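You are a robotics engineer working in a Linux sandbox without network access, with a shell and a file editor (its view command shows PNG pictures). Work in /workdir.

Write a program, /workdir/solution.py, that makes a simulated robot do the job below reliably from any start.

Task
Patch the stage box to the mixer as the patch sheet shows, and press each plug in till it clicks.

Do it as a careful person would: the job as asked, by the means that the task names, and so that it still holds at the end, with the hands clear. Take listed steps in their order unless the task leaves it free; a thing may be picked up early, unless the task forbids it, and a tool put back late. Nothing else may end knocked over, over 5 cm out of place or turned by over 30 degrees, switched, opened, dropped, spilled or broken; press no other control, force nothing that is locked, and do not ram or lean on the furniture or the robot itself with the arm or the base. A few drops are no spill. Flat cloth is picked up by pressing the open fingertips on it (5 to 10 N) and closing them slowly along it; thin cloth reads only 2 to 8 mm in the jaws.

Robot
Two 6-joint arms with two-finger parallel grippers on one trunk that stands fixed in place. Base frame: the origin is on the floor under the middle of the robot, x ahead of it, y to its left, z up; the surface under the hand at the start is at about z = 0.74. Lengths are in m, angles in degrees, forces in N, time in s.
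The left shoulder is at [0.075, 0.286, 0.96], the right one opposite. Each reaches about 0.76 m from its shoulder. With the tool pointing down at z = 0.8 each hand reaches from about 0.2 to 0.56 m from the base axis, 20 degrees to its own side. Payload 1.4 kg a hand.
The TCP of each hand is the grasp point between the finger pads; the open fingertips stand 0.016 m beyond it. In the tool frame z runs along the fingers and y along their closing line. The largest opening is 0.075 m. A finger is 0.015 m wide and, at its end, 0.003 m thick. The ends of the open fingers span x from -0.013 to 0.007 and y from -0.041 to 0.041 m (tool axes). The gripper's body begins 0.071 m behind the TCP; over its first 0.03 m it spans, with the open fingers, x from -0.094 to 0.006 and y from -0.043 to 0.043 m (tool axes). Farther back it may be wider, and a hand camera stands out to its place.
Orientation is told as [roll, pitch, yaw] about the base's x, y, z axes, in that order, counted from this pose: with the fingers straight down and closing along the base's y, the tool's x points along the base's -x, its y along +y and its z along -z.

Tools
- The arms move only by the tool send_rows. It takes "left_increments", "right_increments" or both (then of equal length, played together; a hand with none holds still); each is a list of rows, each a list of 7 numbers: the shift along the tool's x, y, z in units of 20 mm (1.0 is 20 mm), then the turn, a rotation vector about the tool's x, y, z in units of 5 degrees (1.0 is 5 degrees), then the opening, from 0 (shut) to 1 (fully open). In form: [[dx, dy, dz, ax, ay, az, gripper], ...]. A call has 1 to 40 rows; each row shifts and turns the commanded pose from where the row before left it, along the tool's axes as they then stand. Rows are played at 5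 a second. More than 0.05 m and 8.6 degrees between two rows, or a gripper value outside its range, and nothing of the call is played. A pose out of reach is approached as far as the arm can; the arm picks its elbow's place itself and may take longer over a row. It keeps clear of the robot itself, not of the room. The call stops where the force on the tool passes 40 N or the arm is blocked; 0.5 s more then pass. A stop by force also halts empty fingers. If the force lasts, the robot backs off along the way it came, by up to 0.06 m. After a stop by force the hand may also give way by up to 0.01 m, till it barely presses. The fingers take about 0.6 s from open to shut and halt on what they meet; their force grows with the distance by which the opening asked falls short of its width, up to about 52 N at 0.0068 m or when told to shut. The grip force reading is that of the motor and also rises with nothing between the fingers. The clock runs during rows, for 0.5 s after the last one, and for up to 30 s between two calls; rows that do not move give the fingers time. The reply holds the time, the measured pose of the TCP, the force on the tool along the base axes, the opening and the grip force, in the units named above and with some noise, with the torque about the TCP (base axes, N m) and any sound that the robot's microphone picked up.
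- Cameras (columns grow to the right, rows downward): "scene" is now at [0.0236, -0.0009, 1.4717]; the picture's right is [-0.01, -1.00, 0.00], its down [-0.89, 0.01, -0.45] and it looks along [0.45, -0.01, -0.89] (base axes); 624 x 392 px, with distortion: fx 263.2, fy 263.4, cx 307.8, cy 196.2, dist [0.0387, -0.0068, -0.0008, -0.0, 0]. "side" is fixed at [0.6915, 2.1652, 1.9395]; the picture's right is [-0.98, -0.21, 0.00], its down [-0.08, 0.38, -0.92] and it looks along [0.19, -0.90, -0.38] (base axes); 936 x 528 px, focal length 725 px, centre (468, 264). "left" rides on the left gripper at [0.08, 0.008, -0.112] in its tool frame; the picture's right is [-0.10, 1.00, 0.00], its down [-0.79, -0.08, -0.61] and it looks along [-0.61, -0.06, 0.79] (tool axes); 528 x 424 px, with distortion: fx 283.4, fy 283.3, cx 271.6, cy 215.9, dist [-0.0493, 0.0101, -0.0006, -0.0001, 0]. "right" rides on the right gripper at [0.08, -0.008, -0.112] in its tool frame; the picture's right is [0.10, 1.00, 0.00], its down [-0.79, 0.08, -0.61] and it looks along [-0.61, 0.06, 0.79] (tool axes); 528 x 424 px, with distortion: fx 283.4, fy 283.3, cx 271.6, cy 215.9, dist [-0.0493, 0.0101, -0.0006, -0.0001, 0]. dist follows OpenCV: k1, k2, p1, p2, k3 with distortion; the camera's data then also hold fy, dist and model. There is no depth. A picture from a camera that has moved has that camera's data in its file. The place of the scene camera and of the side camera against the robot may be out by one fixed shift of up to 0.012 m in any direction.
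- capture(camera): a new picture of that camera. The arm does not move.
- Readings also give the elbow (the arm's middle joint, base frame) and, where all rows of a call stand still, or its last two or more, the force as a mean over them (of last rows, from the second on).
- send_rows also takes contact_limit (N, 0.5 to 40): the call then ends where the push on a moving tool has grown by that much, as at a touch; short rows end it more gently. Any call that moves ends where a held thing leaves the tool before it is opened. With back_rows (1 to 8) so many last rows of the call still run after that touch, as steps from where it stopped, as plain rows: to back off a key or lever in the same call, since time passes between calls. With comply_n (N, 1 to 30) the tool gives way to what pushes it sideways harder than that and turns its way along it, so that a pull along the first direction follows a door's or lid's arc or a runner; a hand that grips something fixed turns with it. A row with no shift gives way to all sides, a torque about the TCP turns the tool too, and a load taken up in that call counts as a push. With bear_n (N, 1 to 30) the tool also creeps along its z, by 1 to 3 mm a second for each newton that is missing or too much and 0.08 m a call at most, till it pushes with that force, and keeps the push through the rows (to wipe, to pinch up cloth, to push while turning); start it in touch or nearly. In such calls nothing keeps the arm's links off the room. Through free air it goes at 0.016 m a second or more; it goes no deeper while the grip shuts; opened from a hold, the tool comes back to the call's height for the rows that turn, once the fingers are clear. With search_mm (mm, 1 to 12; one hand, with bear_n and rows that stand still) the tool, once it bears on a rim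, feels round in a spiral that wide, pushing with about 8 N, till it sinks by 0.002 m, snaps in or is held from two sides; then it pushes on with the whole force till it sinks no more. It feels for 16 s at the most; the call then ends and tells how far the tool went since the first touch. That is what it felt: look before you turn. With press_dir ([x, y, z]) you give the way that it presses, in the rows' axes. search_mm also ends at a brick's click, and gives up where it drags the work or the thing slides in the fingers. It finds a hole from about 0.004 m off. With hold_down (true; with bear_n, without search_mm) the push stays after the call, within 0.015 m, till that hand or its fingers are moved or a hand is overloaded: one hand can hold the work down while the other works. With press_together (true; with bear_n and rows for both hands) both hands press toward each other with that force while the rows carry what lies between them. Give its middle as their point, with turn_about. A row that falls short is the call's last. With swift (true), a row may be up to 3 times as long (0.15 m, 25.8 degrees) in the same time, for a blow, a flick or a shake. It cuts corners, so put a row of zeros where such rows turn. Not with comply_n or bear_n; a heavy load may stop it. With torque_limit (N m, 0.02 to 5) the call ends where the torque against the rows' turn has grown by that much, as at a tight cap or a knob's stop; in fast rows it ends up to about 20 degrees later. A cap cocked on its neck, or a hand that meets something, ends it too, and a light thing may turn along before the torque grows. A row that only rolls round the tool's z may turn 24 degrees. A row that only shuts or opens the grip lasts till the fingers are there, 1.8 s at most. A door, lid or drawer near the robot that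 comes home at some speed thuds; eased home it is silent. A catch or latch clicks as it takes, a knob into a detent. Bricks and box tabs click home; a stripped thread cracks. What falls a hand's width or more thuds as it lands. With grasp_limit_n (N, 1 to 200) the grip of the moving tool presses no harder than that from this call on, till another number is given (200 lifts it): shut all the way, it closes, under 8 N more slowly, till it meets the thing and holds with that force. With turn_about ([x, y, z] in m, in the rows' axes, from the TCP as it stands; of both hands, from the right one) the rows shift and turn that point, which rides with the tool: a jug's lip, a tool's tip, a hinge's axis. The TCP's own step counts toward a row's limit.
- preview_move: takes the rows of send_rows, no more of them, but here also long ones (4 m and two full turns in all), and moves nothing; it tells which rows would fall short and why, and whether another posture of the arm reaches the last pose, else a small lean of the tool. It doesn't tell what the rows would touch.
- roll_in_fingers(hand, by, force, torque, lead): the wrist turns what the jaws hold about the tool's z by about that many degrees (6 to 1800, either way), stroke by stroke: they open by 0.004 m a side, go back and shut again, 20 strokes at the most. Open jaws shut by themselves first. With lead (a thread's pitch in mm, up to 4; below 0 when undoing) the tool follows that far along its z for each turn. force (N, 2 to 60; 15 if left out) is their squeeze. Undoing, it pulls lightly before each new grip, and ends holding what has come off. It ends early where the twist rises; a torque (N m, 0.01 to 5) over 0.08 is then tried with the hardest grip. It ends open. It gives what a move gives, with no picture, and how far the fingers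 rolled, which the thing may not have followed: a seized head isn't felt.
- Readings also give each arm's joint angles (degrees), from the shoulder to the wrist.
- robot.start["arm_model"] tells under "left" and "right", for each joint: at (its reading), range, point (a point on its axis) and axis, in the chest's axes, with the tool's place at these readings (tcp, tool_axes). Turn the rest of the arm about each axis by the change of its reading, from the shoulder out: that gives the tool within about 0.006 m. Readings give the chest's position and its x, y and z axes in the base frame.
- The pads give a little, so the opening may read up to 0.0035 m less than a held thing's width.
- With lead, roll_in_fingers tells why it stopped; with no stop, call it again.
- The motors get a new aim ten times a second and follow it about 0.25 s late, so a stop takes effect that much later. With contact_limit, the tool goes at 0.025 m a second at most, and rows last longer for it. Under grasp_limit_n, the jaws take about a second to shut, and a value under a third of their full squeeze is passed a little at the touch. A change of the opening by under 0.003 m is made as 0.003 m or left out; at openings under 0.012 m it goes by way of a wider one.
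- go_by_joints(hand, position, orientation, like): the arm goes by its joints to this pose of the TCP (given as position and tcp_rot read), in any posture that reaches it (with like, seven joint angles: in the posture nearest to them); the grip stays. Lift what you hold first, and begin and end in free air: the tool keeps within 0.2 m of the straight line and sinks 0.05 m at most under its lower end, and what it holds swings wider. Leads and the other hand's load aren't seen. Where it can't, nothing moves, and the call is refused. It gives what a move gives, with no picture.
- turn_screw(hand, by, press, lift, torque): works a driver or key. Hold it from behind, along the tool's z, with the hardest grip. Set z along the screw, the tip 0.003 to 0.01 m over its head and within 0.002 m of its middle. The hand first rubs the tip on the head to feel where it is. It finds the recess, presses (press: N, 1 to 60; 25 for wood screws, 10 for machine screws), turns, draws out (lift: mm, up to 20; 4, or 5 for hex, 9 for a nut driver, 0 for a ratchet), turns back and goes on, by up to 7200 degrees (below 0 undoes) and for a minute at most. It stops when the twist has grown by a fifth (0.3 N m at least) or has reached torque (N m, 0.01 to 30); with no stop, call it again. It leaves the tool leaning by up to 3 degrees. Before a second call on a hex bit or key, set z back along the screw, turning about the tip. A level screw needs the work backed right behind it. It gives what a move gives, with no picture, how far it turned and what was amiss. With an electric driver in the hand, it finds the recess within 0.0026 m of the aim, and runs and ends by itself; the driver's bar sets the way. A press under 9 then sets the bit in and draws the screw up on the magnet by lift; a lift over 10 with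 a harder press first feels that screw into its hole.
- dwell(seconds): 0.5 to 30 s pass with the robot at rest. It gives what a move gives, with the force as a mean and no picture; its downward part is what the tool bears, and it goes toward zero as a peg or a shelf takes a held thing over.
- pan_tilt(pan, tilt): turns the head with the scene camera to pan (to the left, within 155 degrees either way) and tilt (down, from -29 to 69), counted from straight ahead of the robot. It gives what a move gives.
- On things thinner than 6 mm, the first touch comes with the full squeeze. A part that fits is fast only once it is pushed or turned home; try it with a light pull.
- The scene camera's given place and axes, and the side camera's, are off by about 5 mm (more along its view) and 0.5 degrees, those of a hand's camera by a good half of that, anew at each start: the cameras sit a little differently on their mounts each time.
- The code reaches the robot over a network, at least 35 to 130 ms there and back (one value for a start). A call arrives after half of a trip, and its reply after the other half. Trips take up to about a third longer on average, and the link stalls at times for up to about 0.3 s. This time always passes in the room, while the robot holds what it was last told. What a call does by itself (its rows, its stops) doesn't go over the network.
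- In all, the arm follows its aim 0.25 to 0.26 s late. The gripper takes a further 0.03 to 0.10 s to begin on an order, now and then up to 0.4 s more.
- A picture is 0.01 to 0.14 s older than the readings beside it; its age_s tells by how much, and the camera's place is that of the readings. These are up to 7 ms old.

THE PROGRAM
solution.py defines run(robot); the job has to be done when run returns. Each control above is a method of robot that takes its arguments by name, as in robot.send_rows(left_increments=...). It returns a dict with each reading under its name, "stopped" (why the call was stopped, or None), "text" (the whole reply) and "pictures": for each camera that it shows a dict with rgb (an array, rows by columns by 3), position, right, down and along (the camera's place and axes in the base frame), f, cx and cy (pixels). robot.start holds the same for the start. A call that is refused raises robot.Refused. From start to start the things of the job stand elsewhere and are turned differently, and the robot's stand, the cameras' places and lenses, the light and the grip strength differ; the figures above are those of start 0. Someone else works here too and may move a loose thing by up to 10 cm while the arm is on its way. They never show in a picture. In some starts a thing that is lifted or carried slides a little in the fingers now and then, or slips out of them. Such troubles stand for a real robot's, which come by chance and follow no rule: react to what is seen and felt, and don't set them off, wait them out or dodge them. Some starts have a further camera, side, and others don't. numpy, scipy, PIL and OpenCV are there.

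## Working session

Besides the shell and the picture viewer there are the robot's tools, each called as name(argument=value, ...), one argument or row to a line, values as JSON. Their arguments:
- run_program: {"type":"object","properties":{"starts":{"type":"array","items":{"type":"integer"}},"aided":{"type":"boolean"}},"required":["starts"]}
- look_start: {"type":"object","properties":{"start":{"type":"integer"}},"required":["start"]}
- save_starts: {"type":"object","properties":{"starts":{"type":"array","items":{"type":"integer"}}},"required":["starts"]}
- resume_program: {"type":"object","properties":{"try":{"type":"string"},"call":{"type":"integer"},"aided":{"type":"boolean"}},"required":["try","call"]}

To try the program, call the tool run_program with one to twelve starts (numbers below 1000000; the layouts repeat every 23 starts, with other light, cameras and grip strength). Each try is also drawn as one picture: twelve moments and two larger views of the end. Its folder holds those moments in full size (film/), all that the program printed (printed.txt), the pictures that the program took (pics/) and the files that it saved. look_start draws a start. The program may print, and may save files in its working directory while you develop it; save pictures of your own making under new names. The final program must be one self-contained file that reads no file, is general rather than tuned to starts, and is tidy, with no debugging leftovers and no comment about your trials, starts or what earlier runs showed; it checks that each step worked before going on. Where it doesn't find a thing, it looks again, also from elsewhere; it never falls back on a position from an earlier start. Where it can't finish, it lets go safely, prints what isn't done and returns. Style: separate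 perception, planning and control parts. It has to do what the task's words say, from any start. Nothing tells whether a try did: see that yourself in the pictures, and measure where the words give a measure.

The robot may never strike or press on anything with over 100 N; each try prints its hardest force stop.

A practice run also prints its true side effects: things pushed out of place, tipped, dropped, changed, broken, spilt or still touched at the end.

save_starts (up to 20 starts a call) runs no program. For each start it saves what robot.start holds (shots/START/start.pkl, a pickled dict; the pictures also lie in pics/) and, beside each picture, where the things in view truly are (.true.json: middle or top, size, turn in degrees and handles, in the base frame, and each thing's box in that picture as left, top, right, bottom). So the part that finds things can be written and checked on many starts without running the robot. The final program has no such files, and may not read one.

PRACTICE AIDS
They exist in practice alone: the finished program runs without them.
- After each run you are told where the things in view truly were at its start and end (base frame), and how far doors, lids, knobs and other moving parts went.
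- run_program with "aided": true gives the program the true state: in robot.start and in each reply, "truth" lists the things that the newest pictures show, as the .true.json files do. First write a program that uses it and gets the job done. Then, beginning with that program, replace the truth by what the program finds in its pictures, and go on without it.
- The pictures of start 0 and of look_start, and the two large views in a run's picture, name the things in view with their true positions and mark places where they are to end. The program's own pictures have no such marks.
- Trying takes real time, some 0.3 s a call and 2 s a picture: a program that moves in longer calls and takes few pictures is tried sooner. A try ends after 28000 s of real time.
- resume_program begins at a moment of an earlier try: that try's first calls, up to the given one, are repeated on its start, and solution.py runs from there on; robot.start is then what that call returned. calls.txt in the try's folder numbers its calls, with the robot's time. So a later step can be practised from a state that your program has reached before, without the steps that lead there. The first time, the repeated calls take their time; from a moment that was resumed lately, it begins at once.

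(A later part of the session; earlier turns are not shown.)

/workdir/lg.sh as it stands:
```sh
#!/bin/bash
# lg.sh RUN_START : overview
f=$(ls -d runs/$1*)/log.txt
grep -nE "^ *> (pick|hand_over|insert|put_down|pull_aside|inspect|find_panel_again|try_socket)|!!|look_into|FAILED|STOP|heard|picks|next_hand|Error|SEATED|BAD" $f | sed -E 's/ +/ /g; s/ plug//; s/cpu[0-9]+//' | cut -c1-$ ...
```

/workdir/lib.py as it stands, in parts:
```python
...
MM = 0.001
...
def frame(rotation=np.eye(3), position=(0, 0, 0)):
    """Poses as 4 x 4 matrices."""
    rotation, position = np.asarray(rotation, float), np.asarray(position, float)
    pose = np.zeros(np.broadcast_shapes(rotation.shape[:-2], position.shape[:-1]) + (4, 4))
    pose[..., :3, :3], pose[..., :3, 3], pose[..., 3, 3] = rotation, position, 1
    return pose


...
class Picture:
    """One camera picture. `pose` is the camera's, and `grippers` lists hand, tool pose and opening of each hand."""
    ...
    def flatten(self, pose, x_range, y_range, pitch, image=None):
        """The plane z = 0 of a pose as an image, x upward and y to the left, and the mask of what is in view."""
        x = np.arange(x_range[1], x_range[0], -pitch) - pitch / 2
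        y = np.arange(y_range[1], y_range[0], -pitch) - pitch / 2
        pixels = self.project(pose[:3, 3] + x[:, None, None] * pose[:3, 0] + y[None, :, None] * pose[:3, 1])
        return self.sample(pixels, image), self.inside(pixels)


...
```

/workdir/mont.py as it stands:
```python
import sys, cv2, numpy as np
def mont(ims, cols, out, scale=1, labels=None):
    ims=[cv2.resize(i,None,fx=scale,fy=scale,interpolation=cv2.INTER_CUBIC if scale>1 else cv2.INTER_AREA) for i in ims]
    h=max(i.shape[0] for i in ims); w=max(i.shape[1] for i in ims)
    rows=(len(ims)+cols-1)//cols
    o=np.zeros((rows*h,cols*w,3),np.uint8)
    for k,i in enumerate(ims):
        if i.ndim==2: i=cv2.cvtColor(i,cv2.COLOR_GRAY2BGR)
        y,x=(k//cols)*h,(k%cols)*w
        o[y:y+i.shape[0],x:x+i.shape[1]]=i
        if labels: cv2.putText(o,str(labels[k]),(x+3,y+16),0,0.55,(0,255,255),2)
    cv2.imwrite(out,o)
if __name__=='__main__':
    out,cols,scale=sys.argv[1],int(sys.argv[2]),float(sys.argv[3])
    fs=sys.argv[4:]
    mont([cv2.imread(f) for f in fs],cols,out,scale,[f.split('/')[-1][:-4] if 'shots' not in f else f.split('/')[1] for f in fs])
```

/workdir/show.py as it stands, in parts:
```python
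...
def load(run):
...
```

View /workdir/runs/019_start0/film.png

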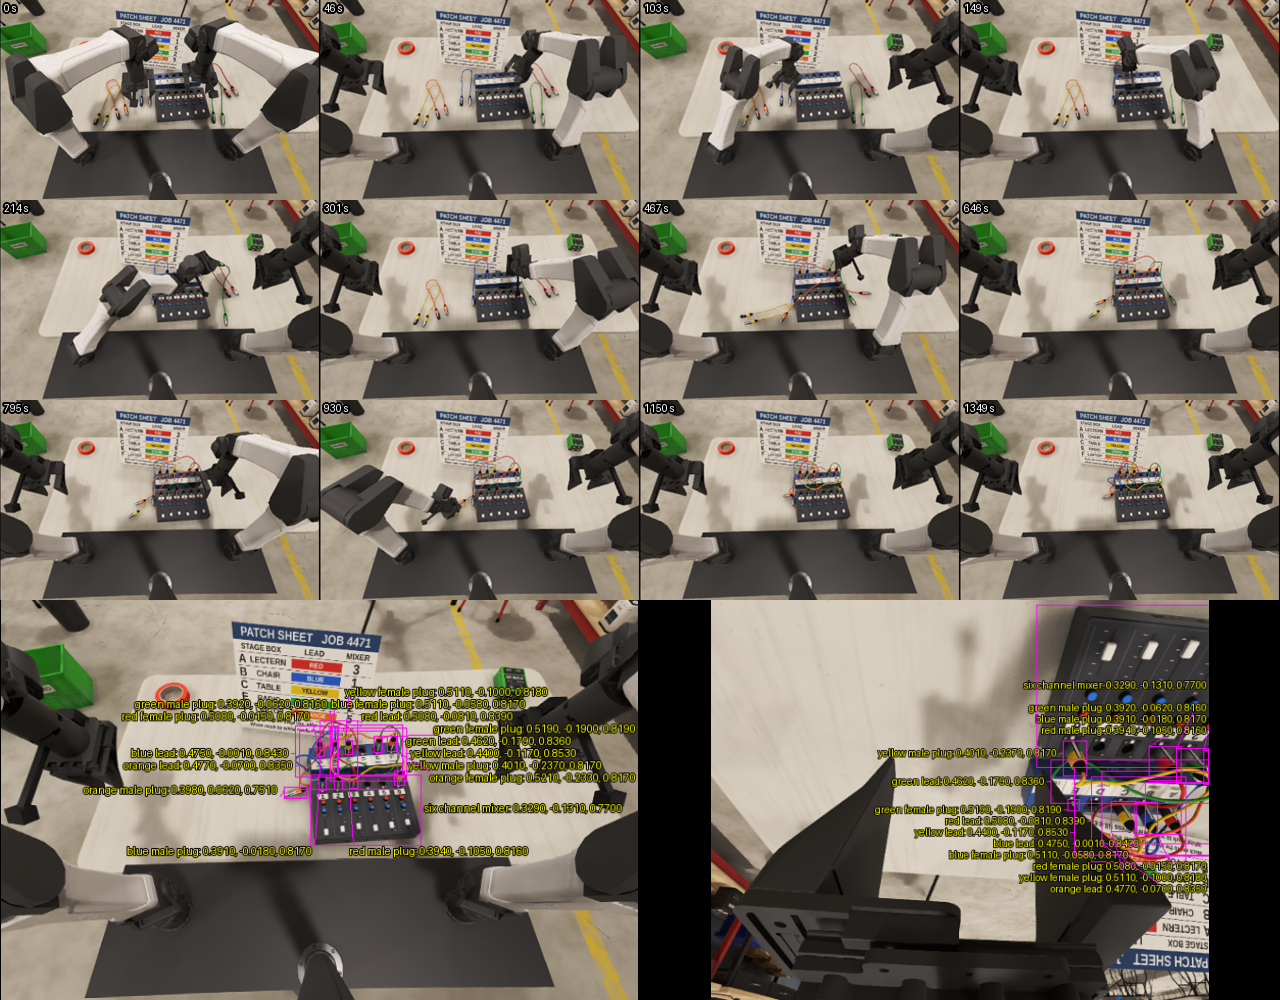

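```bash
cd /workdir && ls -la --time-style=full-iso runs/019_start*/printed.txt runs/019_start*/solution.py | cut -c30-; ./lg.sh 019_start3 130 | grep -vE "try_socket|picks|next_hand" | head -130
```

```text
75 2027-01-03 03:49:15.271540601 +0000 runs/019_start0/printed.txt
53 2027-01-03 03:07:49.593635237 +0000 runs/019_start0/solution.py
96 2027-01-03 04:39:29.620050159 +0000 runs/019_start3/printed.txt
53 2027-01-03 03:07:48.597774294 +0000 runs/019_start3/solution.py
08 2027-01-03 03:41:27.208714876 +0000 runs/019_start8/printed.txt
53 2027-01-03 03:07:49.433747882 +0000 runs/019_start8/solution.py
36:> pick blue female call37 t83 
49:> hand_over blue female call50 t105 
58:> insert blue female call62 t121 
88: #87 right {} t150 F [-0.4 2.1 19.7] w 0.0185 ['heard: snap']
93:> pick green female call91 t157 
107:> hand_over green female call103 t175 
117:> insert green female call117 t196 
141: #137 left {} t220 F [-1. 1.3 18.7] w 0.0181 ['heard: snap']
146:> pick yellow female call141 t227 
160:> hand_over yellow female call155 t247 
169:> insert yellow female call167 t266 
198: #189 right {} t292 F [-1.7 -0.3 12.1] w 0.0185 ['heard: snap']
203:> pick orange female call193 t298 
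218:> hand_over orange female call206 t318 
224: pic66 right fit orange female share 0.87 n11 sc3.0 frnan st0 [-0.2 -0.3 -0.2 -0.5 -0.1 -0. ] BAD
225:!! orange female: the orange female plug is no longer before the right hand
227:> hand_over orange female call214 t333 
233: pic69 right fit orange female share 1.00 n15 sc3.0 frnan st0 [ 0.5 -0.1 -0.2 -0.2 -0.6 -0. ] BAD
234:!! orange female: the orange female plug is no longer before the right hand
236:> hand_over orange female call222 t347 
242: pic72 right fit orange female share 0.93 n14 sc3.0 frnan st0 [-0.3 -0.9 0.3 -0.5 0. 0. ] BAD
243:!! orange female: the orange female plug is no longer before the right hand
245:> put_down orange female call230 t361 
246:> pick red female call234 t371 
260:> hand_over red female call247 t389 
270:> hand_over red female call259 t410 
280:> insert red female call272 t429 
309: #298 right {} t463 F [-1.7 0.4 12.3] w 0.0181 ['heard: snap']
314:> pick orange female call302 t468 
329:> hand_over orange female call315 t489 
338:> insert orange female call327 t508 
362: #344 right {} t532 F [-2.1 0.2 16.7] w 0.0181 ['heard: snap']
367:> find_panel_again ('mixer',) call348 t538 
369:> pick blue male call351 t543 
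385:!! blue male: the blue male plug is nowhere to be seen
387:> pick blue male call379 t600 
403:!! blue male: the blue male plug is nowhere to be seen
405:> pick blue male call407 t655 
421:!! blue male: the blue male plug is nowhere to be seen
423:> find_panel_again ('mixer',) call435 t710 
425:> pick red male call438 t717 
443:> hand_over red male call453 t739 
452:> insert red male call466 t759 
476: #482 left {} t780 F [ 0.3 -1.3 16.3] w 0.0185 ['heard: snap']
481:> pick orange male call486 t785 
495:> hand_over orange male call499 t804 
499: follow FAILED right miss [-267.6 -97.4 -0.4 -8.1 -2.2 -59.4] goal [ 407.6 -42.2 1051.8] q [ 29.8 50.3 13.1 117.1 88.5 113.4] 
500:!! orange male: the right arm was held up on its way
502:> hand_over orange male call504 t814 
512:> hand_over orange male call516 t831 
522:> hand_over orange male call530 t857 
532:> insert orange male call544 t886 
556: #560 right {} t911 F [ 0.7 0.3 16.9] w 0.0185 ['heard: snap']
561:> pick green male call564 t916 
574:> hand_over green male call577 t934 
584:> hand_over green male call589 t952 
588:!! green male: no free way for the right arm
590:> hand_over green male call593 t961 
600:> hand_over green male call604 t979 
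610:> insert green male call618 t1004 
634: #636 left {} t1026 F [-2.2 1.5 15.3] w 0.0185 ['heard: snap']
639:> pick yellow male call640 t1032 
659:> hand_over yellow male call654 t1056 
669:> hand_over yellow male call666 t1074 
679:> hand_over yellow male call681 t1108 
689:> insert yellow male call696 t1133 
714: #714 right {} t1158 F [ 1.3 -1. 19.1] w 0.0181 ['heard: snap']
719:> pick blue male call718 t1164 
732:> hand_over blue male call732 t1188 
746:> insert blue male call749 t1220 
771: #768 right {} t1242 F [ 0.1 1.1 20.7] w 0.0185 ['heard: snap']
776:> inspect () call772 t1248 
783: look_into_sockets {'red male': np.float64(-1.4), 'orange male plug': np.float64(-1.0), 'green male plug': np.float64(-2.0), '
785: pic242 right fit blue female share 0.64 n32 sc0.8 fr0.19 st0 [-0.1 -0.5 2.4 -0.2 -1. 0. ] BAD
791: pic243 right fit blue female share 0.60 n30 sc-0.0 fr0.21 st0 [-0.2 -0. 2.1 1.3 -1.5 0. ] BAD
793: pic244 left fit blue female share 0.23 n18 sc1.5 fr0.27 st1 [ -0. -0.2 1.5 0.9 -0.1 -43.3] BAD
795: pic245 right fit blue female share 0.66 n33 sc0.6 fr0.23 st0 [ 0.3 -0.4 1.1 -1.5 -0.5 0. ] BAD
796: look_into_sockets {'green female': np.float64(-0.1), 'yellow female plug': np.float64(0.3), 'red female plug': np.float64(1.3
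799: look_into_sockets {'orange female': np.float64(-0.7)}
800: !! blue female: not seen home in its socket
801:> pick blue female call788 t1277 
804: pic247 left fit blue female share 0.68 n34 sc0.6 fr0.24 st0 [ 0.3 -0.1 1.8 0.1 -1.4 0. ] BAD
806: pic248 right fit blue female share 0.60 n30 sc-0.1 fr0.22 st0 [ 0.4 -0.1 -0.4 -0.9 1.2 0. ] BAD
807: look_into_sockets nothing
821:!! blue female: the blue female plug is nowhere to be seen
823:> pick blue female call822 t1349 
826: pic260 left fit blue female share 0.70 n35 sc0.5 fr0.22 st0 [ 0.1 -0.1 1.6 -0.1 -1. -0. ] BAD
829: look_into_sockets {'blue female': np.float64(1.1)}
835: follow FAILED left miss [48.8 3.3 25.6 -0.6 6.1 1.1] goal [554.3 37.7 898.7] q [ 34.3 39.7 78. 17.3 114.1 24.1] now [ 34.2 44
838:> insert blue female call841 t1384 
839: #842 left {} t1386 F [-3.4 -0.2 -0.6] w 0.0181 ['heard: pop']
840: follow FAILED left miss [-21.9 -6.4 -31.3 0.8 -2.2 0.6] goal [558.1 35.8 870.5] q [ 32.6 49.7 62.1 32.9 108.6 26.4] now [ 33.
841:!! blue female: the left arm was held up on its way
843:> insert blue female call842 t1386 
848: > find_panel_again ('stage box',) call845 t1389 
850:!! blue female: the stage box is not where it was
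852:> insert blue female call847 t1392 
854: pic267 left fit blue female share 0.27 n19 sc2.0 fr0.54 st1 [-2.2 0.1 0.5 0.7 1.6 50. ] BAD
855: pic267 left fit blue female share 0.28 n19 sc2.1 fr0.49 st1 [-1.7 0.2 0.6 0.7 0.8 40.9] BAD
857:!! blue female: the blue female plug is not seen in the left hand
859:> put_down blue female call850 t1397 
861: follow FAILED left miss [96.7 -6.4 28.7 0.3 12.6 11.5] goal [494. 215.7 802.4] q [-7.4 57.2 80.5 47.5 44.9 75.1] now [ 2.3 55
862:!! blue female: the left arm was held up on its way
864:> insert blue female call851 t1405 
866: follow FAILED left miss [ 7.7 77.3 15.5 -13.5 8.9 2.1] goal [535.7 37.8 871.8] q [ 33.2 52.9 53.4 47.6 109.3 36. ] now [ 27.9
867:!! blue female: the left arm was held up on its way
869:> insert blue female call852 t1413 
870: follow FAILED left miss [-12.8 35.7 45.8 -7.3 -4.1 -0. ] goal [535.7 37.8 871.8] q [ 33.2 52.9 53.4 47.6 109.3 36. ] now [ 30
871:!! blue female: the left arm was held up on its way
873:> insert blue female call853 t1417 
874: follow FAILED left miss [-2.4 1.1 21.4 0.6 -1.4 -2.3] goal [535.7 37.8 871.8] q [ 33.2 52.9 53.4 47.6 109.3 36. ] now [ 32.2 
875:!! blue female: the left arm was held up on its way
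877:> put_down blue female call854 t1418 
878: #855 left {} t1426 F [ 3.3 -7.1 1.3] w 0.0181 ['heard: pop, pop']
879: follow FAILED left miss [ 32.3 -12.9 20.2 0.7 7.6 3.4] goal [440. 180.4 806. ] q [-1.4 53.1 85.7 52.8 50.4 64.3] now [ 2.6 56
880:!! blue female: the left arm was held up on its way
882:> insert blue female call855 t1426 
883: #856 left {} t1434 F [-2.5 4.1 0.8] w 0.0181 ['heard: pop']
884: follow FAILED left miss [-1.2 23. 25.5 -5.6 -2.5 1.9] goal [535.7 37.8 871.8] q [ 33.2 52.9 53.4 47.6 109.3 36. ] now [ 32.3 
885:!! blue female: the left arm was held up on its way
887:> insert blue female call856 t1434 
888: follow FAILED left miss [12.9 4.7 8.6 -1.2 2.5 0.3] goal [535.7 37.8 871.8] q [ 33.2 52.9 53.4 47.6 109.3 36. ] now [ 33.1 54
889:!! blue female: the left arm was held up on its way
891:> insert blue female call857 t1435 
896: > find_panel_again ('stage box',) call859 t1437 
897:!! blue female: the stage box is not where it was
899:> put_down blue female call867 t1452 
900: follow FAILED left miss [26.1 5.6 -9.3 -1.3 5.2 -2.1] goal [372.5 167.2 798.6] q [ 2.6 54.4 88.9 60.9 53.2 45.8] now [ 2.9 53
901:!! blue female: the left arm was held up on its way
903:> insert blue female call868 t1461 
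```

```bash
cd /workdir && ./lg.sh 019_start8 150 | grep -vE "try_socket|picks|next_hand" | head -75
```

```text
40:> pick green female call45 t99 
56:> hand_over green female call56 t117 
66:> hand_over green female call70 t141 
76:> insert green female call84 t162 
101: #102 right {} t188 F [ 3.4 0.9 15.9] w 0.0183 ['heard: snap']
106:> pick blue female call106 t194 
122:> hand_over blue female call121 t217 
132:> hand_over blue female call135 t238 
142:> insert blue female call149 t257 
167: #170 left {} t286 F [-0.3 0.2 20.4] w 0.0182 ['heard: snap']
172:> pick orange female call174 t291 
189:> hand_over orange female call186 t308 
199:> insert orange female call200 t328 
223: #223 right {} t356 F [-0.6 0.1 14.8] w 0.0185 ['heard: snap']
228:> pick yellow female call227 t361 
242:> hand_over yellow female call240 t378 
252:> insert yellow female call253 t396 
276: #270 right {} t416 F [-0.8 -0.4 9.4] w 0.0181 ['heard: snap']
281:> pick red female call274 t421 
295:> hand_over red female call287 t442 
304:> insert red female call301 t462 
328: #318 left {} t484 F [ 0.6 -3.5 12. ] w 0.0181 ['heard: snap']
333:> find_panel_again ('mixer',) call322 t489 
335:> pick blue male call326 t499 
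350:> hand_over blue male call342 t529 
364:> hand_over blue male call359 t559 
374:> hand_over blue male call372 t585 
384:> insert blue male call386 t610 
408: #405 left {} t634 F [-1.2 0.7 18.8] w 0.0187 ['heard: snap']
413:> pick orange male call409 t640 
427:> hand_over orange male call422 t658 
435: follow FAILED right miss [-297.3 62.7 10.5 -24.7 -9.1 -91.1] goal [ 355.4 -37.7 1044. ] q [ 31.4 38. 40.8 118.7 78.1 144.6] now [-15.5 0.5 91.5 8
436:!! orange male: the right arm was held up on its way
438: follow FAILED right miss [ 0.1 0. 19.2 0.1 0. -0.1] goal [ 299.6 -338.4 1056.3] q [-15.9 1.2 86.1 92. 83.4 7.1] now [-15.4 0.5 91.3 87.5 83.5 7.4
439:> hand_over orange male call432 t678 
449:> hand_over orange male call445 t697 
459:> hand_over orange male call460 t722 
469:> insert orange male call476 t750 
476: pic142 right fit orange male share 0.52 n16 sc2.0 fr0.31 st0 [ 0.5 0.1 -0.5 0.5 -0.6 0.4] BAD
477: pic142 right fit orange male share 0.51 n16 sc2.0 fr0.31 st0 [ 0.7 0.1 -0.5 0.5 -0.8 -0.7] BAD
479:!! orange male: the orange male plug is not seen in the right hand
481:> insert orange male call483 t764 
483: pic143 right fit orange male share 0.60 n19 sc2.0 fr0.40 st0 [ 0.4 0.2 -1. 0.6 0.6 -0. ] BAD
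484: pic143 right fit orange male share 0.60 n19 sc2.0 fr0.40 st0 [ 0.5 0.2 -1.2 0.6 1. 0. ] BAD
486:!! orange male: the orange male plug is not seen in the right hand
488:> put_down orange male call485 t765 
489:> pick red male call489 t774 
502:> hand_over red male call504 t794 
509:!! red male: the left hand missed the red male plug
511:> hand_over red male call517 t816 
520:> insert red male call531 t837 
549: follow FAILED left miss [22.4 10.6 2.9 -2. 4.1 2.4] goal [355.4 -92.1 871.7] q [ 63.3 30.5 96.9 16.9 122. 34. ] now [ 63.3 31.5 97.4 20.5 121.3 3
550: > find_panel_again ('mixer',) call564 t871 
552:!! red male: the mixer is not where it was
554:> insert red male call566 t875 
591:!! red male: the left arm refused a move: row 1 steps farther than a row can; nothing moved
593:> put_down red male call615 t921 
594:!! red male: the left arm refused a move: row 1 steps farther than a row can; nothing moved
596:> insert red male call615 t921 
597:!! red male: the left arm refused a move: row 1 steps farther than a row can; nothing moved
599:> insert red male call615 t921 
600:!! red male: the left arm refused a move: row 1 steps farther than a row can; nothing moved
602:> insert red male call615 t921 
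603:!! red male: the left arm refused a move: row 1 steps farther than a row can; nothing moved
605:> put_down red male call615 t921 
606:!! red male: the left arm refused a move: row 1 steps farther than a row can; nothing moved
608:> insert red male call615 t921 
609:!! red male: the left arm refused a move: row 1 steps farther than a row can; nothing moved
611:> insert red male call615 t921 
612:!! red male: the left arm refused a move: row 1 steps farther than a row can; nothing moved
614:> insert red male call615 t921 
615:!! red male: the left arm refused a move: row 1 steps farther than a row can; nothing moved
617:> put_down red male call615 t921 
618:!! red male: the left arm refused a move: row 1 steps farther than a row can; nothing moved
620:> insert red male call615 t921 
```

```bash
cd /workdir && sed -n 490,506p runs/019_start0/log.txt | cut -c1-170; sed -n 669,678p runs/019_start0/log.txt | cut -c1-170; sed -n 369,376p runs/019_start3/log.txt | cut -c1-170;sed -n 719,728p runs/019_start3/log.txt | cut -c1-170; sed -n 520,592p runs/019_start8/log.txt | grep -vE "settle|study_grasp" | cut -c1-170
```

```text
> pick blue male plug call507 t754 cpu68
 > locate blue male plug call507 t754 cpu68
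   found orange male fr0.61 s0.96 n46 sc3.7 st0 [338.6 118.3 751.5] [ 0.4 -0.9  0. ]
  scan pic141 om[348  98 752]e10
  pic141 mixer share 1.00 n66/66 [-1.7  2.2 -0.8  0.   0.2 -0.2]
  pic141 stage box share 0.98 n52/53 [-1.3  1.  -2.7  0.3  0.2 -0.2]
  scan pic142 
  scan pic143 
  scan pic144 
  scan pic145 
  scan pic146 
  scan pic147 
  scan pic148 
  scan pic149 
  scan pic150 
  scan pic151 
!! blue male plug: the blue male plug is nowhere to be seen
> pick blue male plug call719 t1140 cpu122
 > locate blue male plug call719 t1140 cpu122
   found orange male fr0.75 s0.93 n74 sc3.9 st1 [390.2  68.  758. ] [-0.2 -0.8  0.5]
   found blue male fr0.58 s0.89 n46 sc2.8 st0 [334.9  22.3 752.4] [ 1.  -0.1  0. ]
  scan pic206 om[386  50 769]e13 bm[357  21 753]e12
  pic206 mixer share 1.00 n293/293 [-0.5 -0.3  1.  -0.1 -0.1 -0. ]
  pic206 stage box share 0.60 n96/161 [-0.4  1.3  1.3  0.7  0.1  1.1]
 picks ['5.0 right N6 b114 f177 o29', '5.7 left N6 b114 f-171 o24']
 pic207 right fit blue male share 0.77 n42 sc2.9 fr0.52 st0 [ 0.3 -0.   5.3 -0.1 -0.2  3.5] 
 settle [-0.3  0.5 -1.   0.   0.  -0.2]
> pick blue male plug call351 t543 cpu52
 > locate blue male plug call351 t543 cpu52
   found yellow male fr0.52 s0.90 n48 sc3.5 st0 [422.9 129.1 768.2] [ 0.4 -0.6  0.7]
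  scan pic107 ym[432 116 783]e14
  pic107 mixer share 1.00 n260/260 [-1.7  0.4 -1.3  0.2 -0.  -0.2]
  pic107 stage box share 0.91 n134/147 [-1.5 -0.  -1.3  0.3 -0.1 -0.2]
  scan pic108 
  scan pic109 
> pick blue male plug call718 t1164 cpu137
 > locate blue male plug call718 t1164 cpu137
   found blue male fr0.63 s0.88 n45 sc3.6 st0 [394.8 116.9 750. ] [ 1.  -0.1 -0. ]
  scan pic225 bm[417 115 750]e12
  pic225 mixer share 1.00 n97/97 [-1.8  1.7 -1.1  0.3 -0.  -0.1]
  pic225 stage box share 1.00 n42/42 [-1.3  1.2 -1.6  0.3 -0.1 -0.2]
 picks ['3.8 left N6 b114 f160 o29', '4.2 left N5 b125 f160 o29']
 pic226 left fit blue male share 0.87 n48 sc2.6 fr0.60 st0 [ 2.7  1.4 -2.   0.5  1.1  0. ] 
 settle [ 0.1  0.1 -0.1  0.   0.2  0. ]
 pic227 left fit blue male share 0.93 n46 sc1.9 fr0.64 st0 [ 0.3  0.6  0.7 -0.8 -2.  -3.9] 
> insert red male plug call531 t837 cpu81
 > try_socket red male plug call533 t845 cpu82
  pic155 left fit red male share 0.90 n60 sc3.3 fr0.49 st1 [-0.6  0.2  0.3  0.  -0.3 -1.2] 
  pic155 mixer share 0.84 n137/162 [-0.3  0.3  0.4  0.2  0.5  0.5]
  sight_socket tip [ 1.7  2.7 17.2] tilt [ 0.4 -1.  -1.5] F [ 1.  -1.2  0.6]
  pic156 left fit red male share 0.89 n60 sc3.3 fr0.49 st1 [ 0.2  0.  -0.1  0.1  0.1  0.2] 
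  pic156 mixer share 0.82 n152/185 [-0.6  0.3 -0.4  0.3  0.5  0.5]
  sight_socket tip [0.8 0.2 9.2] tilt [ 0.1 -0.1  0.1] F [-2.3  6.   0.7]
  pic157 left fit red male share 0.89 n59 sc3.3 fr0.42 st1 [ 0.4 -0.1 -0.5  0.4  0.9 -0.5] 
  pic157 mixer share 0.80 n153/191 [ 0.   1.5 -0.8  0.3  0.5  0.6]
  sight_socket tip [ 2.4 -3.8  4.8] tilt [-0.3  0.5 -0.3] F [0.  0.9 1.7]
  pic158 left fit red male share 0.90 n61 sc3.3 fr0.42 st1 [-0.1  0.2  0.1  0.1 -0.3  0.3] 
  pic158 mixer share 0.78 n150/192 [-0.1  1.7 -1.4  0.3  0.7  0.5]
  sight_socket tip [ 3.2 -0.2  5.2] tilt [-0.  -1.   0.4] F [-0.6  0.6  3. ]
  pic159 left fit red male share 0.89 n59 sc3.3 fr0.43 st1 [ 0.3 -0.1 -0.2  0.2  0.3 -0.4] 
  pic159 mixer share 0.78 n155/199 [-0.6  1.7 -1.7  0.4  0.8  0.5]
  sight_socket tip [ 1.5 -5.2  4.2] tilt [-1.1  0.1 -0.8] F [-0.5  0.1  3.8]
  pic160 left fit red male share 0.89 n59 sc3.3 fr0.41 st1 [ 0.   0.1 -0.1  0.1  0.3  0.3] 
  pic160 mixer share 0.16 n37/234 [ 2.6 -1.3 -3.3 -0.5  3.4 -1. ]
 follow FAILED left miss [22.4 10.6  2.9 -2.   4.1  2.4] goal [355.4 -92.1 871.7] q [ 63.3  30.5  96.9  16.9 122.   34. ] now [ 63.3  31.5  97.4  20.5 121.3  34.1]
 > find_panel_again ('mixer',) call564 t871 cpu83
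  add_sight pic161 left mixer s0.72 [ 357.1 -115.8  793. ] 
!! red male plug: the mixer is not where it was
> recover red male plug call566 t875 cpu83
> insert red male plug call566 t875 cpu83
 > try_socket red male plug call567 t879 cpu84
  pic162 left fit red male share 0.90 n60 sc3.3 fr0.50 st1 [-0.1  0.1  0.3 -0.2 -1.  -0.2] 
  pic162 mixer share 0.79 n167/210 [1.4 1.5 0.6 0.2 0.5 0.8]
  sight_socket tip [-6.3  3.8 10.3] tilt [ 1.  -0.1 -1.4] F [ 1.3 -2.7  0.6]
  pic163 left fit red male share 0.92 n61 sc3.3 fr0.47 st1 [-0.3  0.1  0.2 -0.1 -0.2 -0.1] 
  pic163 mixer share 0.77 n152/196 [1.5 1.5 0.3 0.2 0.5 0.7]
  sight_socket tip [-0.4  0.8  6.7] tilt [-0.  -0.1 -0.1] F [ 0.2 -0.6  0.6]
  pic164 left fit red male share 0.90 n61 sc3.3 fr0.43 st1 [ 0.1  0.  -0.2  0.3  0.4 -0.1] 
  pic164 mixer share 0.79 n153/193 [ 0.7  1.4 -0.5  0.3  0.6  0.7]
  sight_socket tip [3.1 2.  3.3] tilt [0.3 0.1 0.2] F [-0.8 -1.7  1.4]
  pic165 left fit red male share 0.89 n59 sc3.3 fr0.40 st1 [ 0.1  0.1 -0.1  0.3  0.5  0. ] 
  pic165 mixer share 0.78 n162/208 [-1.  -0.3 -0.1  0.1  0.6  0.4]
  sight_socket tip [0.9 3.4 0.8] tilt [0.8 0.7 0.5] F [ 0.2  1.4 -0.4]
  pic166 left fit red male share 0.91 n60 sc3.3 fr0.40 st1 [ 0.9 -0.4  0.1 -0.7 -1.6 -0.9] 
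  pic166 mixer share 0.76 n171/225 [-0.   0.4 -0.2  0.2  0.6  0.6]
  sight_socket tip [-0.1  0.  -0.5] tilt [-0.6 -1.5 -1.4] F [-3.7  7.5 -0.1]
  pic167 left fit red male share 0.92 n61 sc3.2 fr0.36 st1 [ 0.4 -0.1  0.  -0.1 -0.4 -0.3] 
  pic167 mixer share 0.79 n177/225 [ 0.   0.2 -0.3  0.2  0.8  0.4]
  sight_socket tip [ 0.2 -0.2 -1.8] tilt [ 0.1 -0.3 -0.6] F [ 0.6 -0.1  2.2]
  pic168 left fit red male share 0.90 n60 sc3.3 fr0.30 st1 [-0.1  0.1  0.4 -0.2 -1.   0.1] 
  pic168 mixer share 0.65 n150/229 [ 0.3 -0.   4.1  0.3  0.6  0.2]
  sight_socket tip [-0.2  0.  -6.2] tilt [-0.5 -0.4 -0.2] F [ 0.7 -1.4  5.9]
  pic169 left fit red male share 0.89 n59 sc3.2 fr0.69 st1 [-0.3  0.4  0.   0.4  0.2  0.4] 
  pic169 mixer share 0.00 n0/0 [0. 0. 0. 0. 0. 0.]
!! red male plug: the left arm refused a move: row 1 steps farther than a row can; nothing moved
> recover red male plug call615 t921 cpu85
```

```bash
cd /workdir && python3 show.py 019_start0 141 142 143 199 204 206 -s 1 -c 3 -r && cp v/a.png v/b.png; python3 show.py 019_start8 155 159 160 161 168 169 -s 1 -c 3 -r; grep -n "pic19[0-9]\|pic20[0-5]" runs/019_start0/log.txt | cut -c1-60 | head -20
```

```text
607: pic190 left fit orange male share 0.90 n45 sc1.7 fr0.61
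617:  scan pic191 om[338  42 774]e12 bm[356  23 754]e12
618:  pic191 mixer share 0.97 n127/131 [-1.8  0.5  0.3  0.  
619:  pic191 stage box share 0.90 n145/162 [-2.8  0.5  1.2  
621: pic192 left fit orange male share 0.83 n43 sc3.7 fr0.58
623: pic193 left fit orange male share 0.83 n43 sc3.7 fr0.38
625: pic194 left fit orange male share 0.84 n33 sc3.6 fr0.50
629: pic195 left fit orange male share 0.79 n31 sc3.5 fr0.68
631: pic196 right fit orange male share 0.95 n70 sc3.9 fr0.5
633: pic197 right fit orange male share 0.95 n68 sc3.9 fr0.5
635: pic198 right fit orange male share 0.92 n72 sc4.0 fr0.2
639: pic199 right fit orange male share 0.98 n76 sc4.0 fr0.3
647: pic200 right fit orange male share 0.96 n75 sc4.0 fr0.3
649: pic201 left fit orange male share 0.98 n72 sc4.0 fr0.40
656: pic202 right fit orange male share 0.96 n75 sc4.0 fr0.3
658: pic203 left fit orange male share 0.95 n69 sc4.0 fr0.36
660: pic204 left fit orange male share 0.97 n71 sc4.0 fr0.41
662: pic205 left fit orange male share 0.86 n64 sc3.0 fr0.61
```

View /workdir/v/b.png

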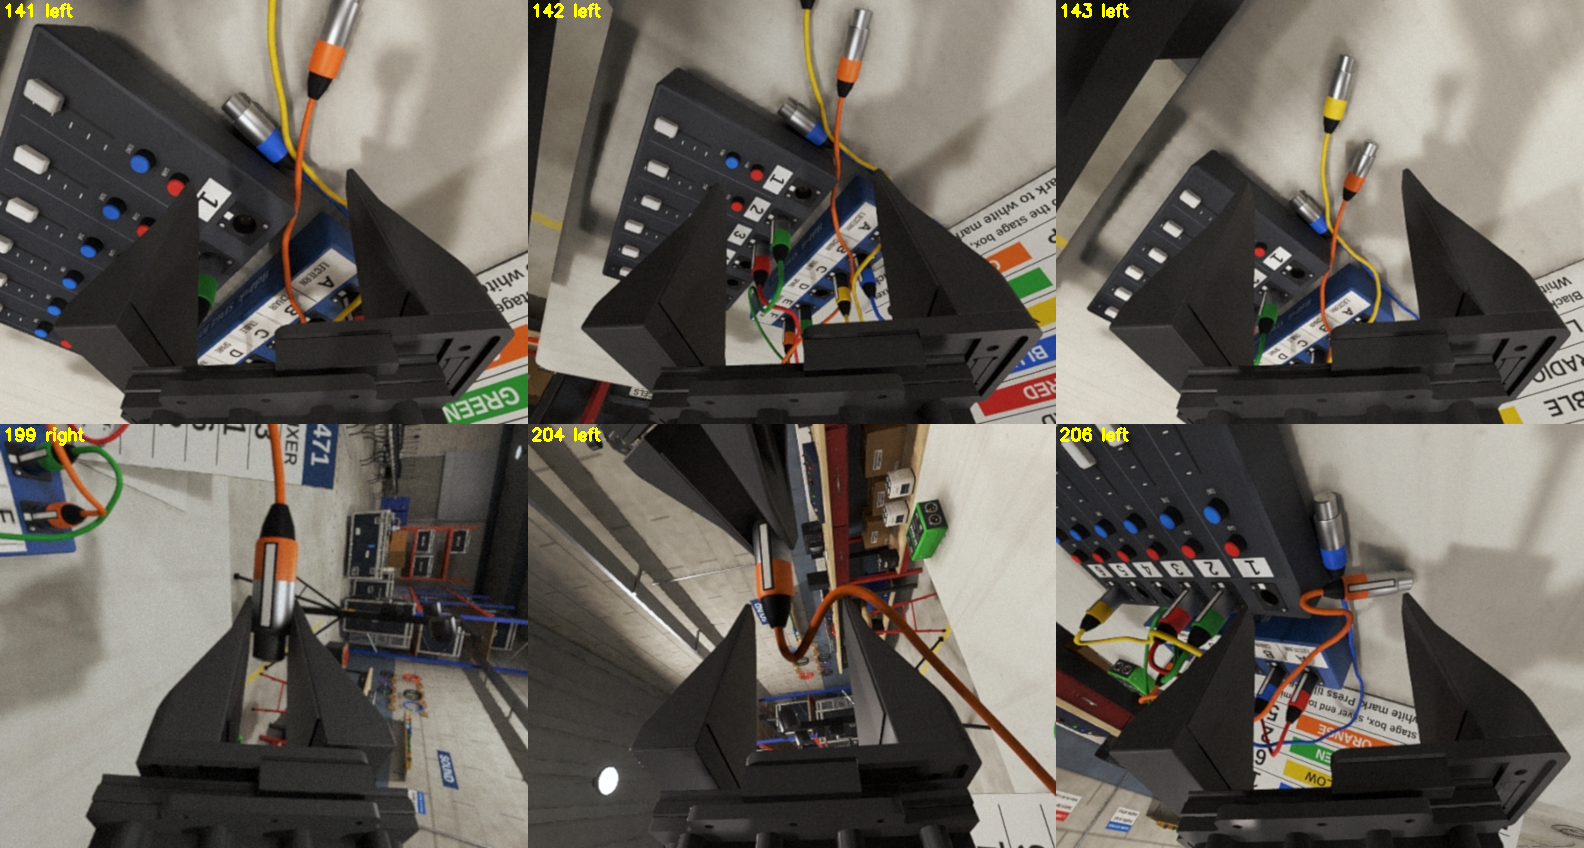

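View /workdir/v/a.png

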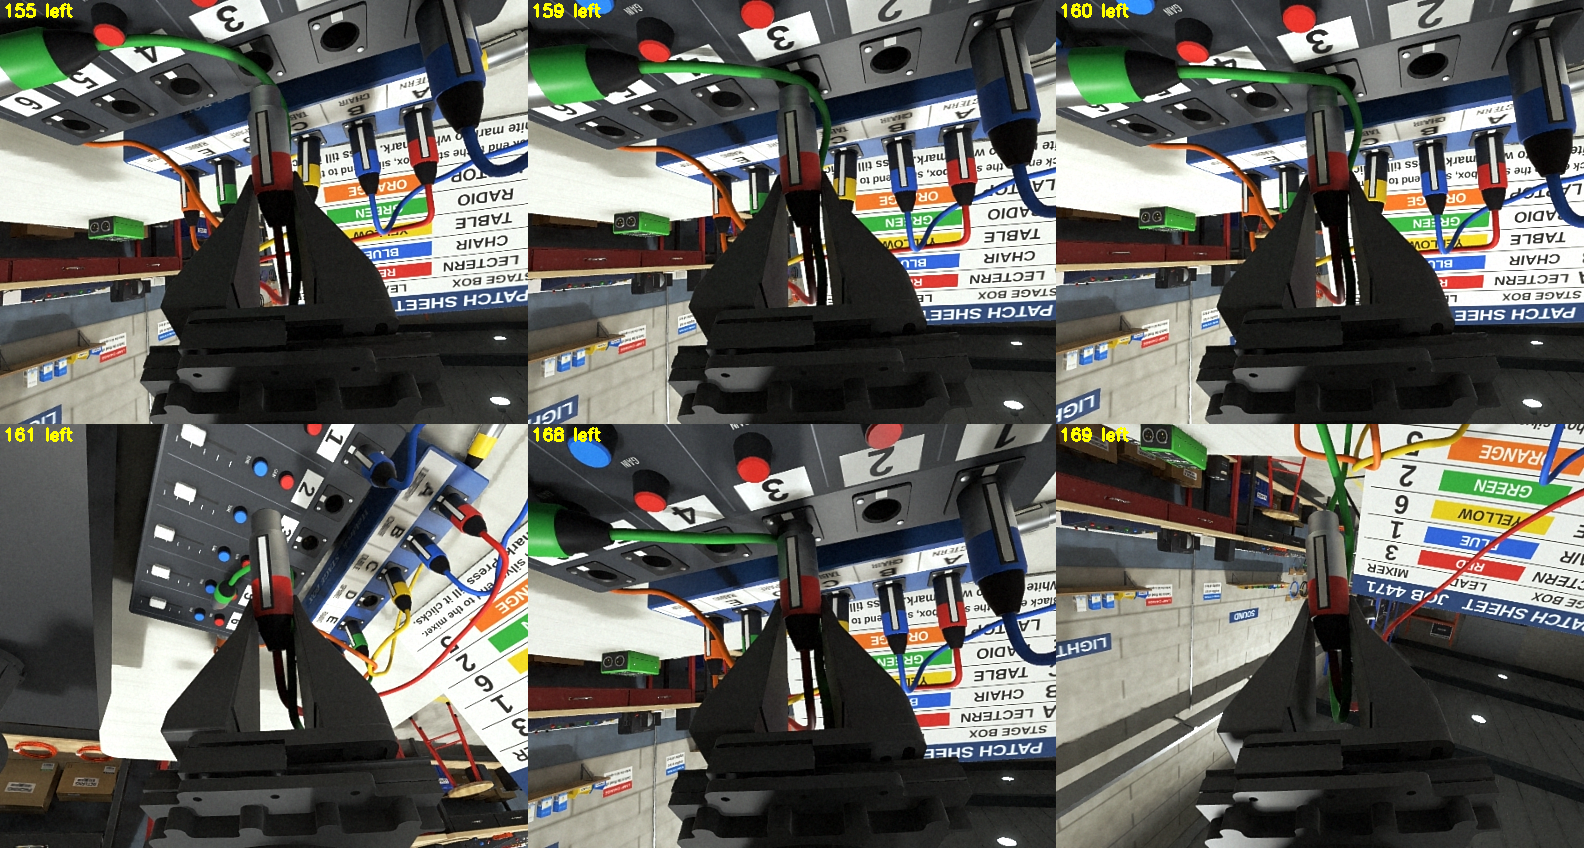

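```bash
cd /workdir && sed -n '596,618p' runs/019_start8/calls.txt | cut -c1-260; python3 show.py 019_start8 141 142 143 146 152 154 -s 1 -c 3 -r && cp v/a.png v/b.png; python3 show.py 019_start3 66 107 241 242 243 245 -s 1 -c 3
```

```text
596 904.0 s send_rows
597 905.0 s send_rows
598 905.9 s send_rows
599 906.9 s send_rows
600 907.0 s capture
601 908.6 s send_rows
602 909.6 s send_rows
603 909.7 s capture
604 911.0 s send_rows
605 911.0 s capture
606 912.3 s send_rows
607 913.0 s send_rows
608 913.8 s send_rows
609 914.6 s send_rows
610 915.4 s send_rows
611 916.1 s send_rows
612 916.9 s send_rows
613 917.6 s send_rows
614 921.2 s send_rows
615 921.3 s capture
```

View /workdir/v/b.png

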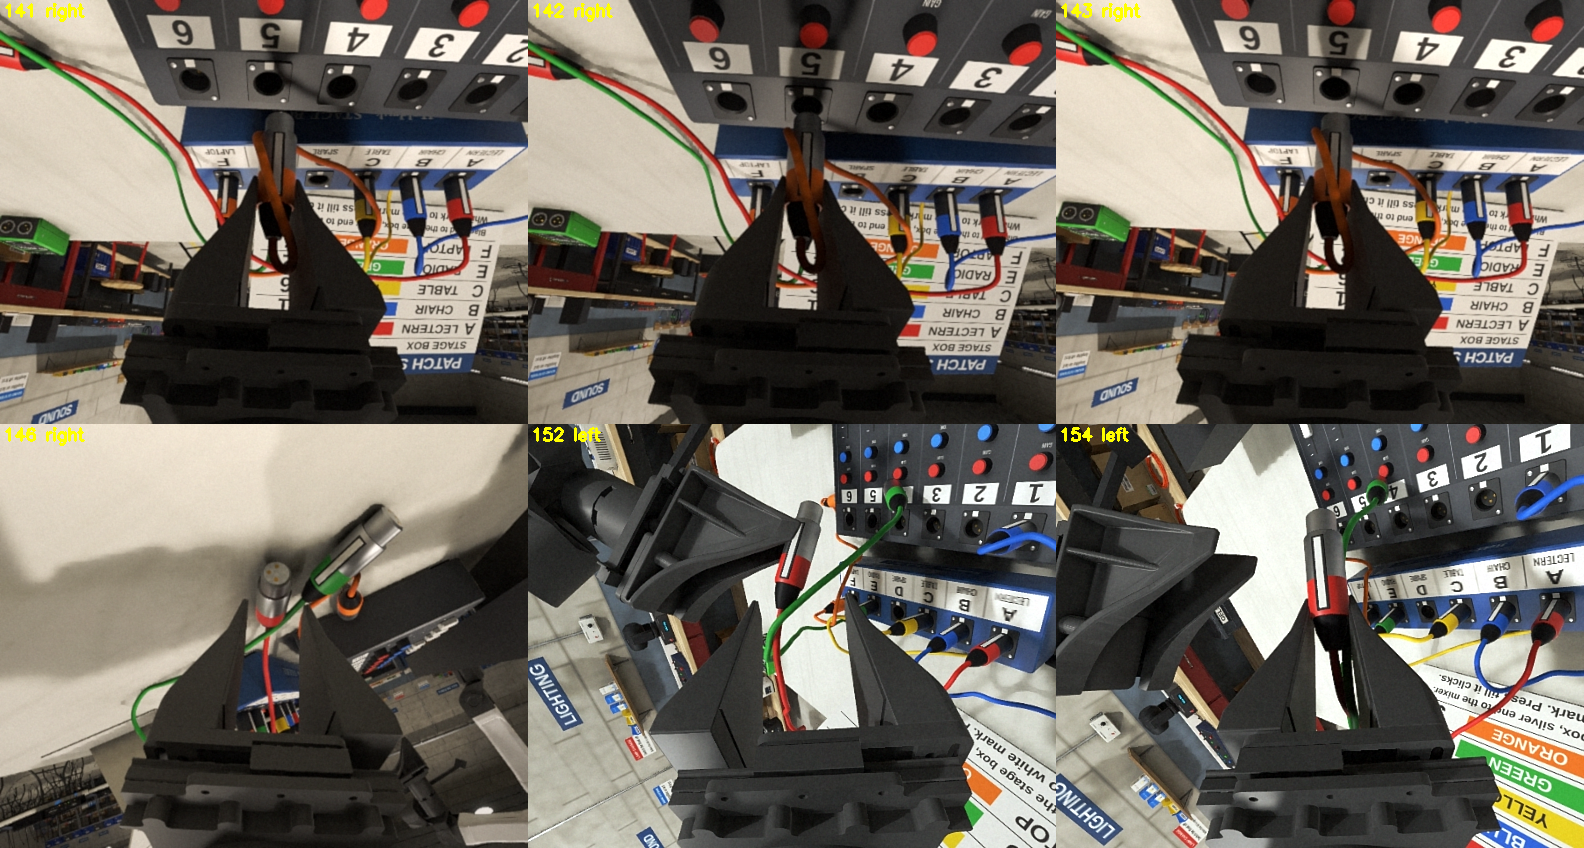

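View /workdir/v/a.png

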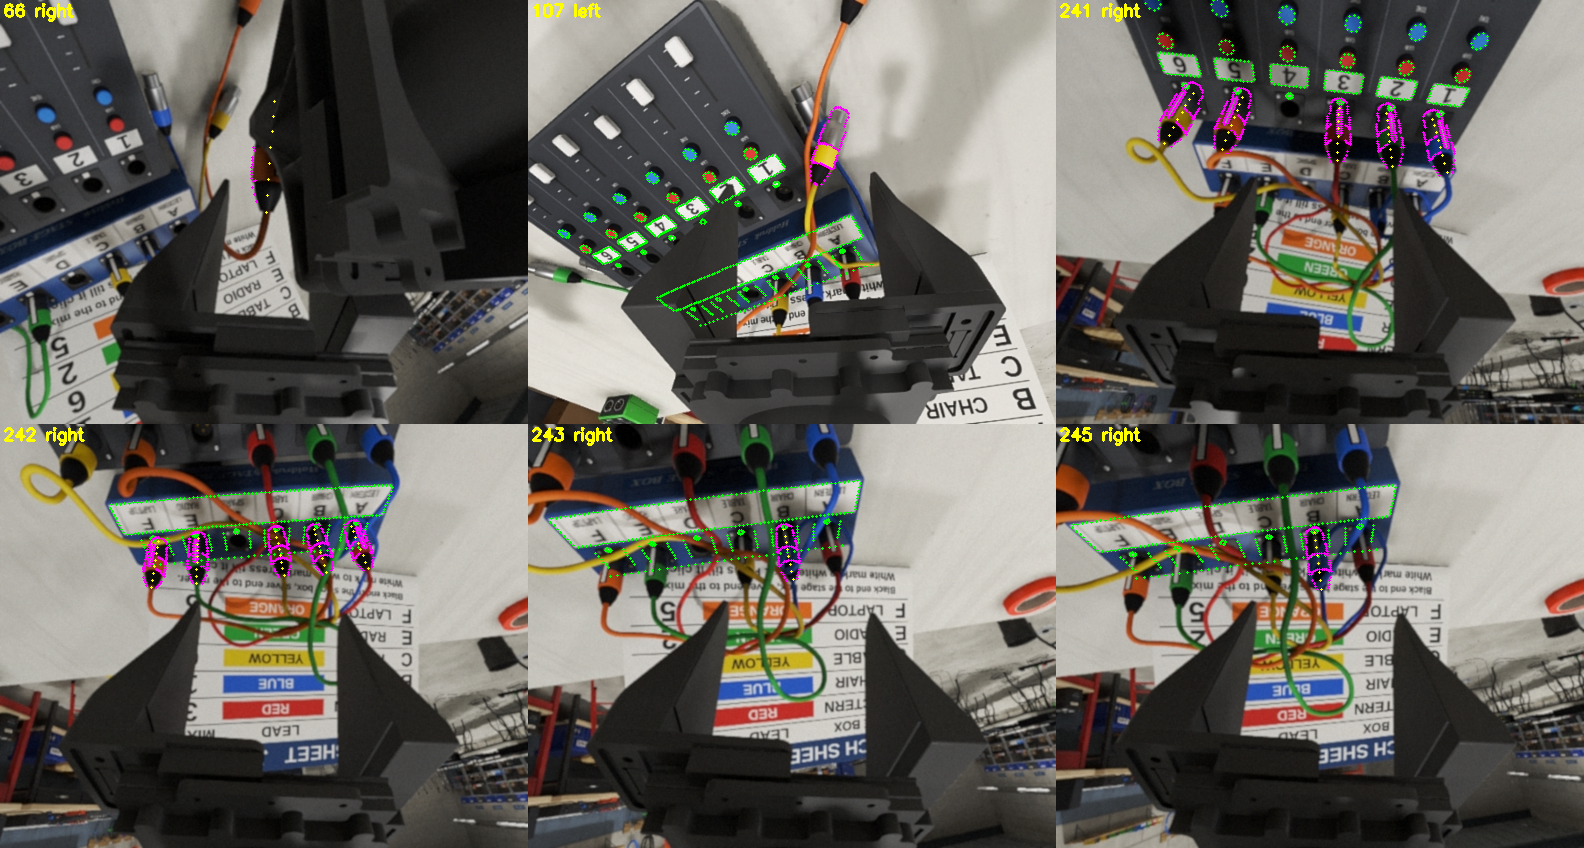

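```bash
cd /workdir && ls shots/0 shots/0/pics | head -20; cat > t42.py <<'EOF'
from lib import *
import pickle
from mont import mont
ims=[];lab=[]
for s in range(23):
    st=pickle.load(open(f'shots/{s}/start.pkl','rb'))
    best=None
    for name in ('scene',):
        p=Picture(st['pictures'][name])
        im=p.flatten(frame(position=(0,0,.745)),(.2,.75),(-.6,.6),2.4*MM,p.rgb)[0]
    ims.append(np.ascontiguousarray(im[...,::-1]));lab.append(s)
mont(ims,3,'v/a.png',1,lab)
EOF
python3 t42.py
```

```text
shots/0:
pics
start.pkl

shots/0/pics:
000_left.json
000_left.png
000_left.true.json
000_right.json
000_right.png
000_right.true.json
000_scene.json
000_scene.png
000_scene.true.json
000_side.json
000_side.png
000_side.true.json
```

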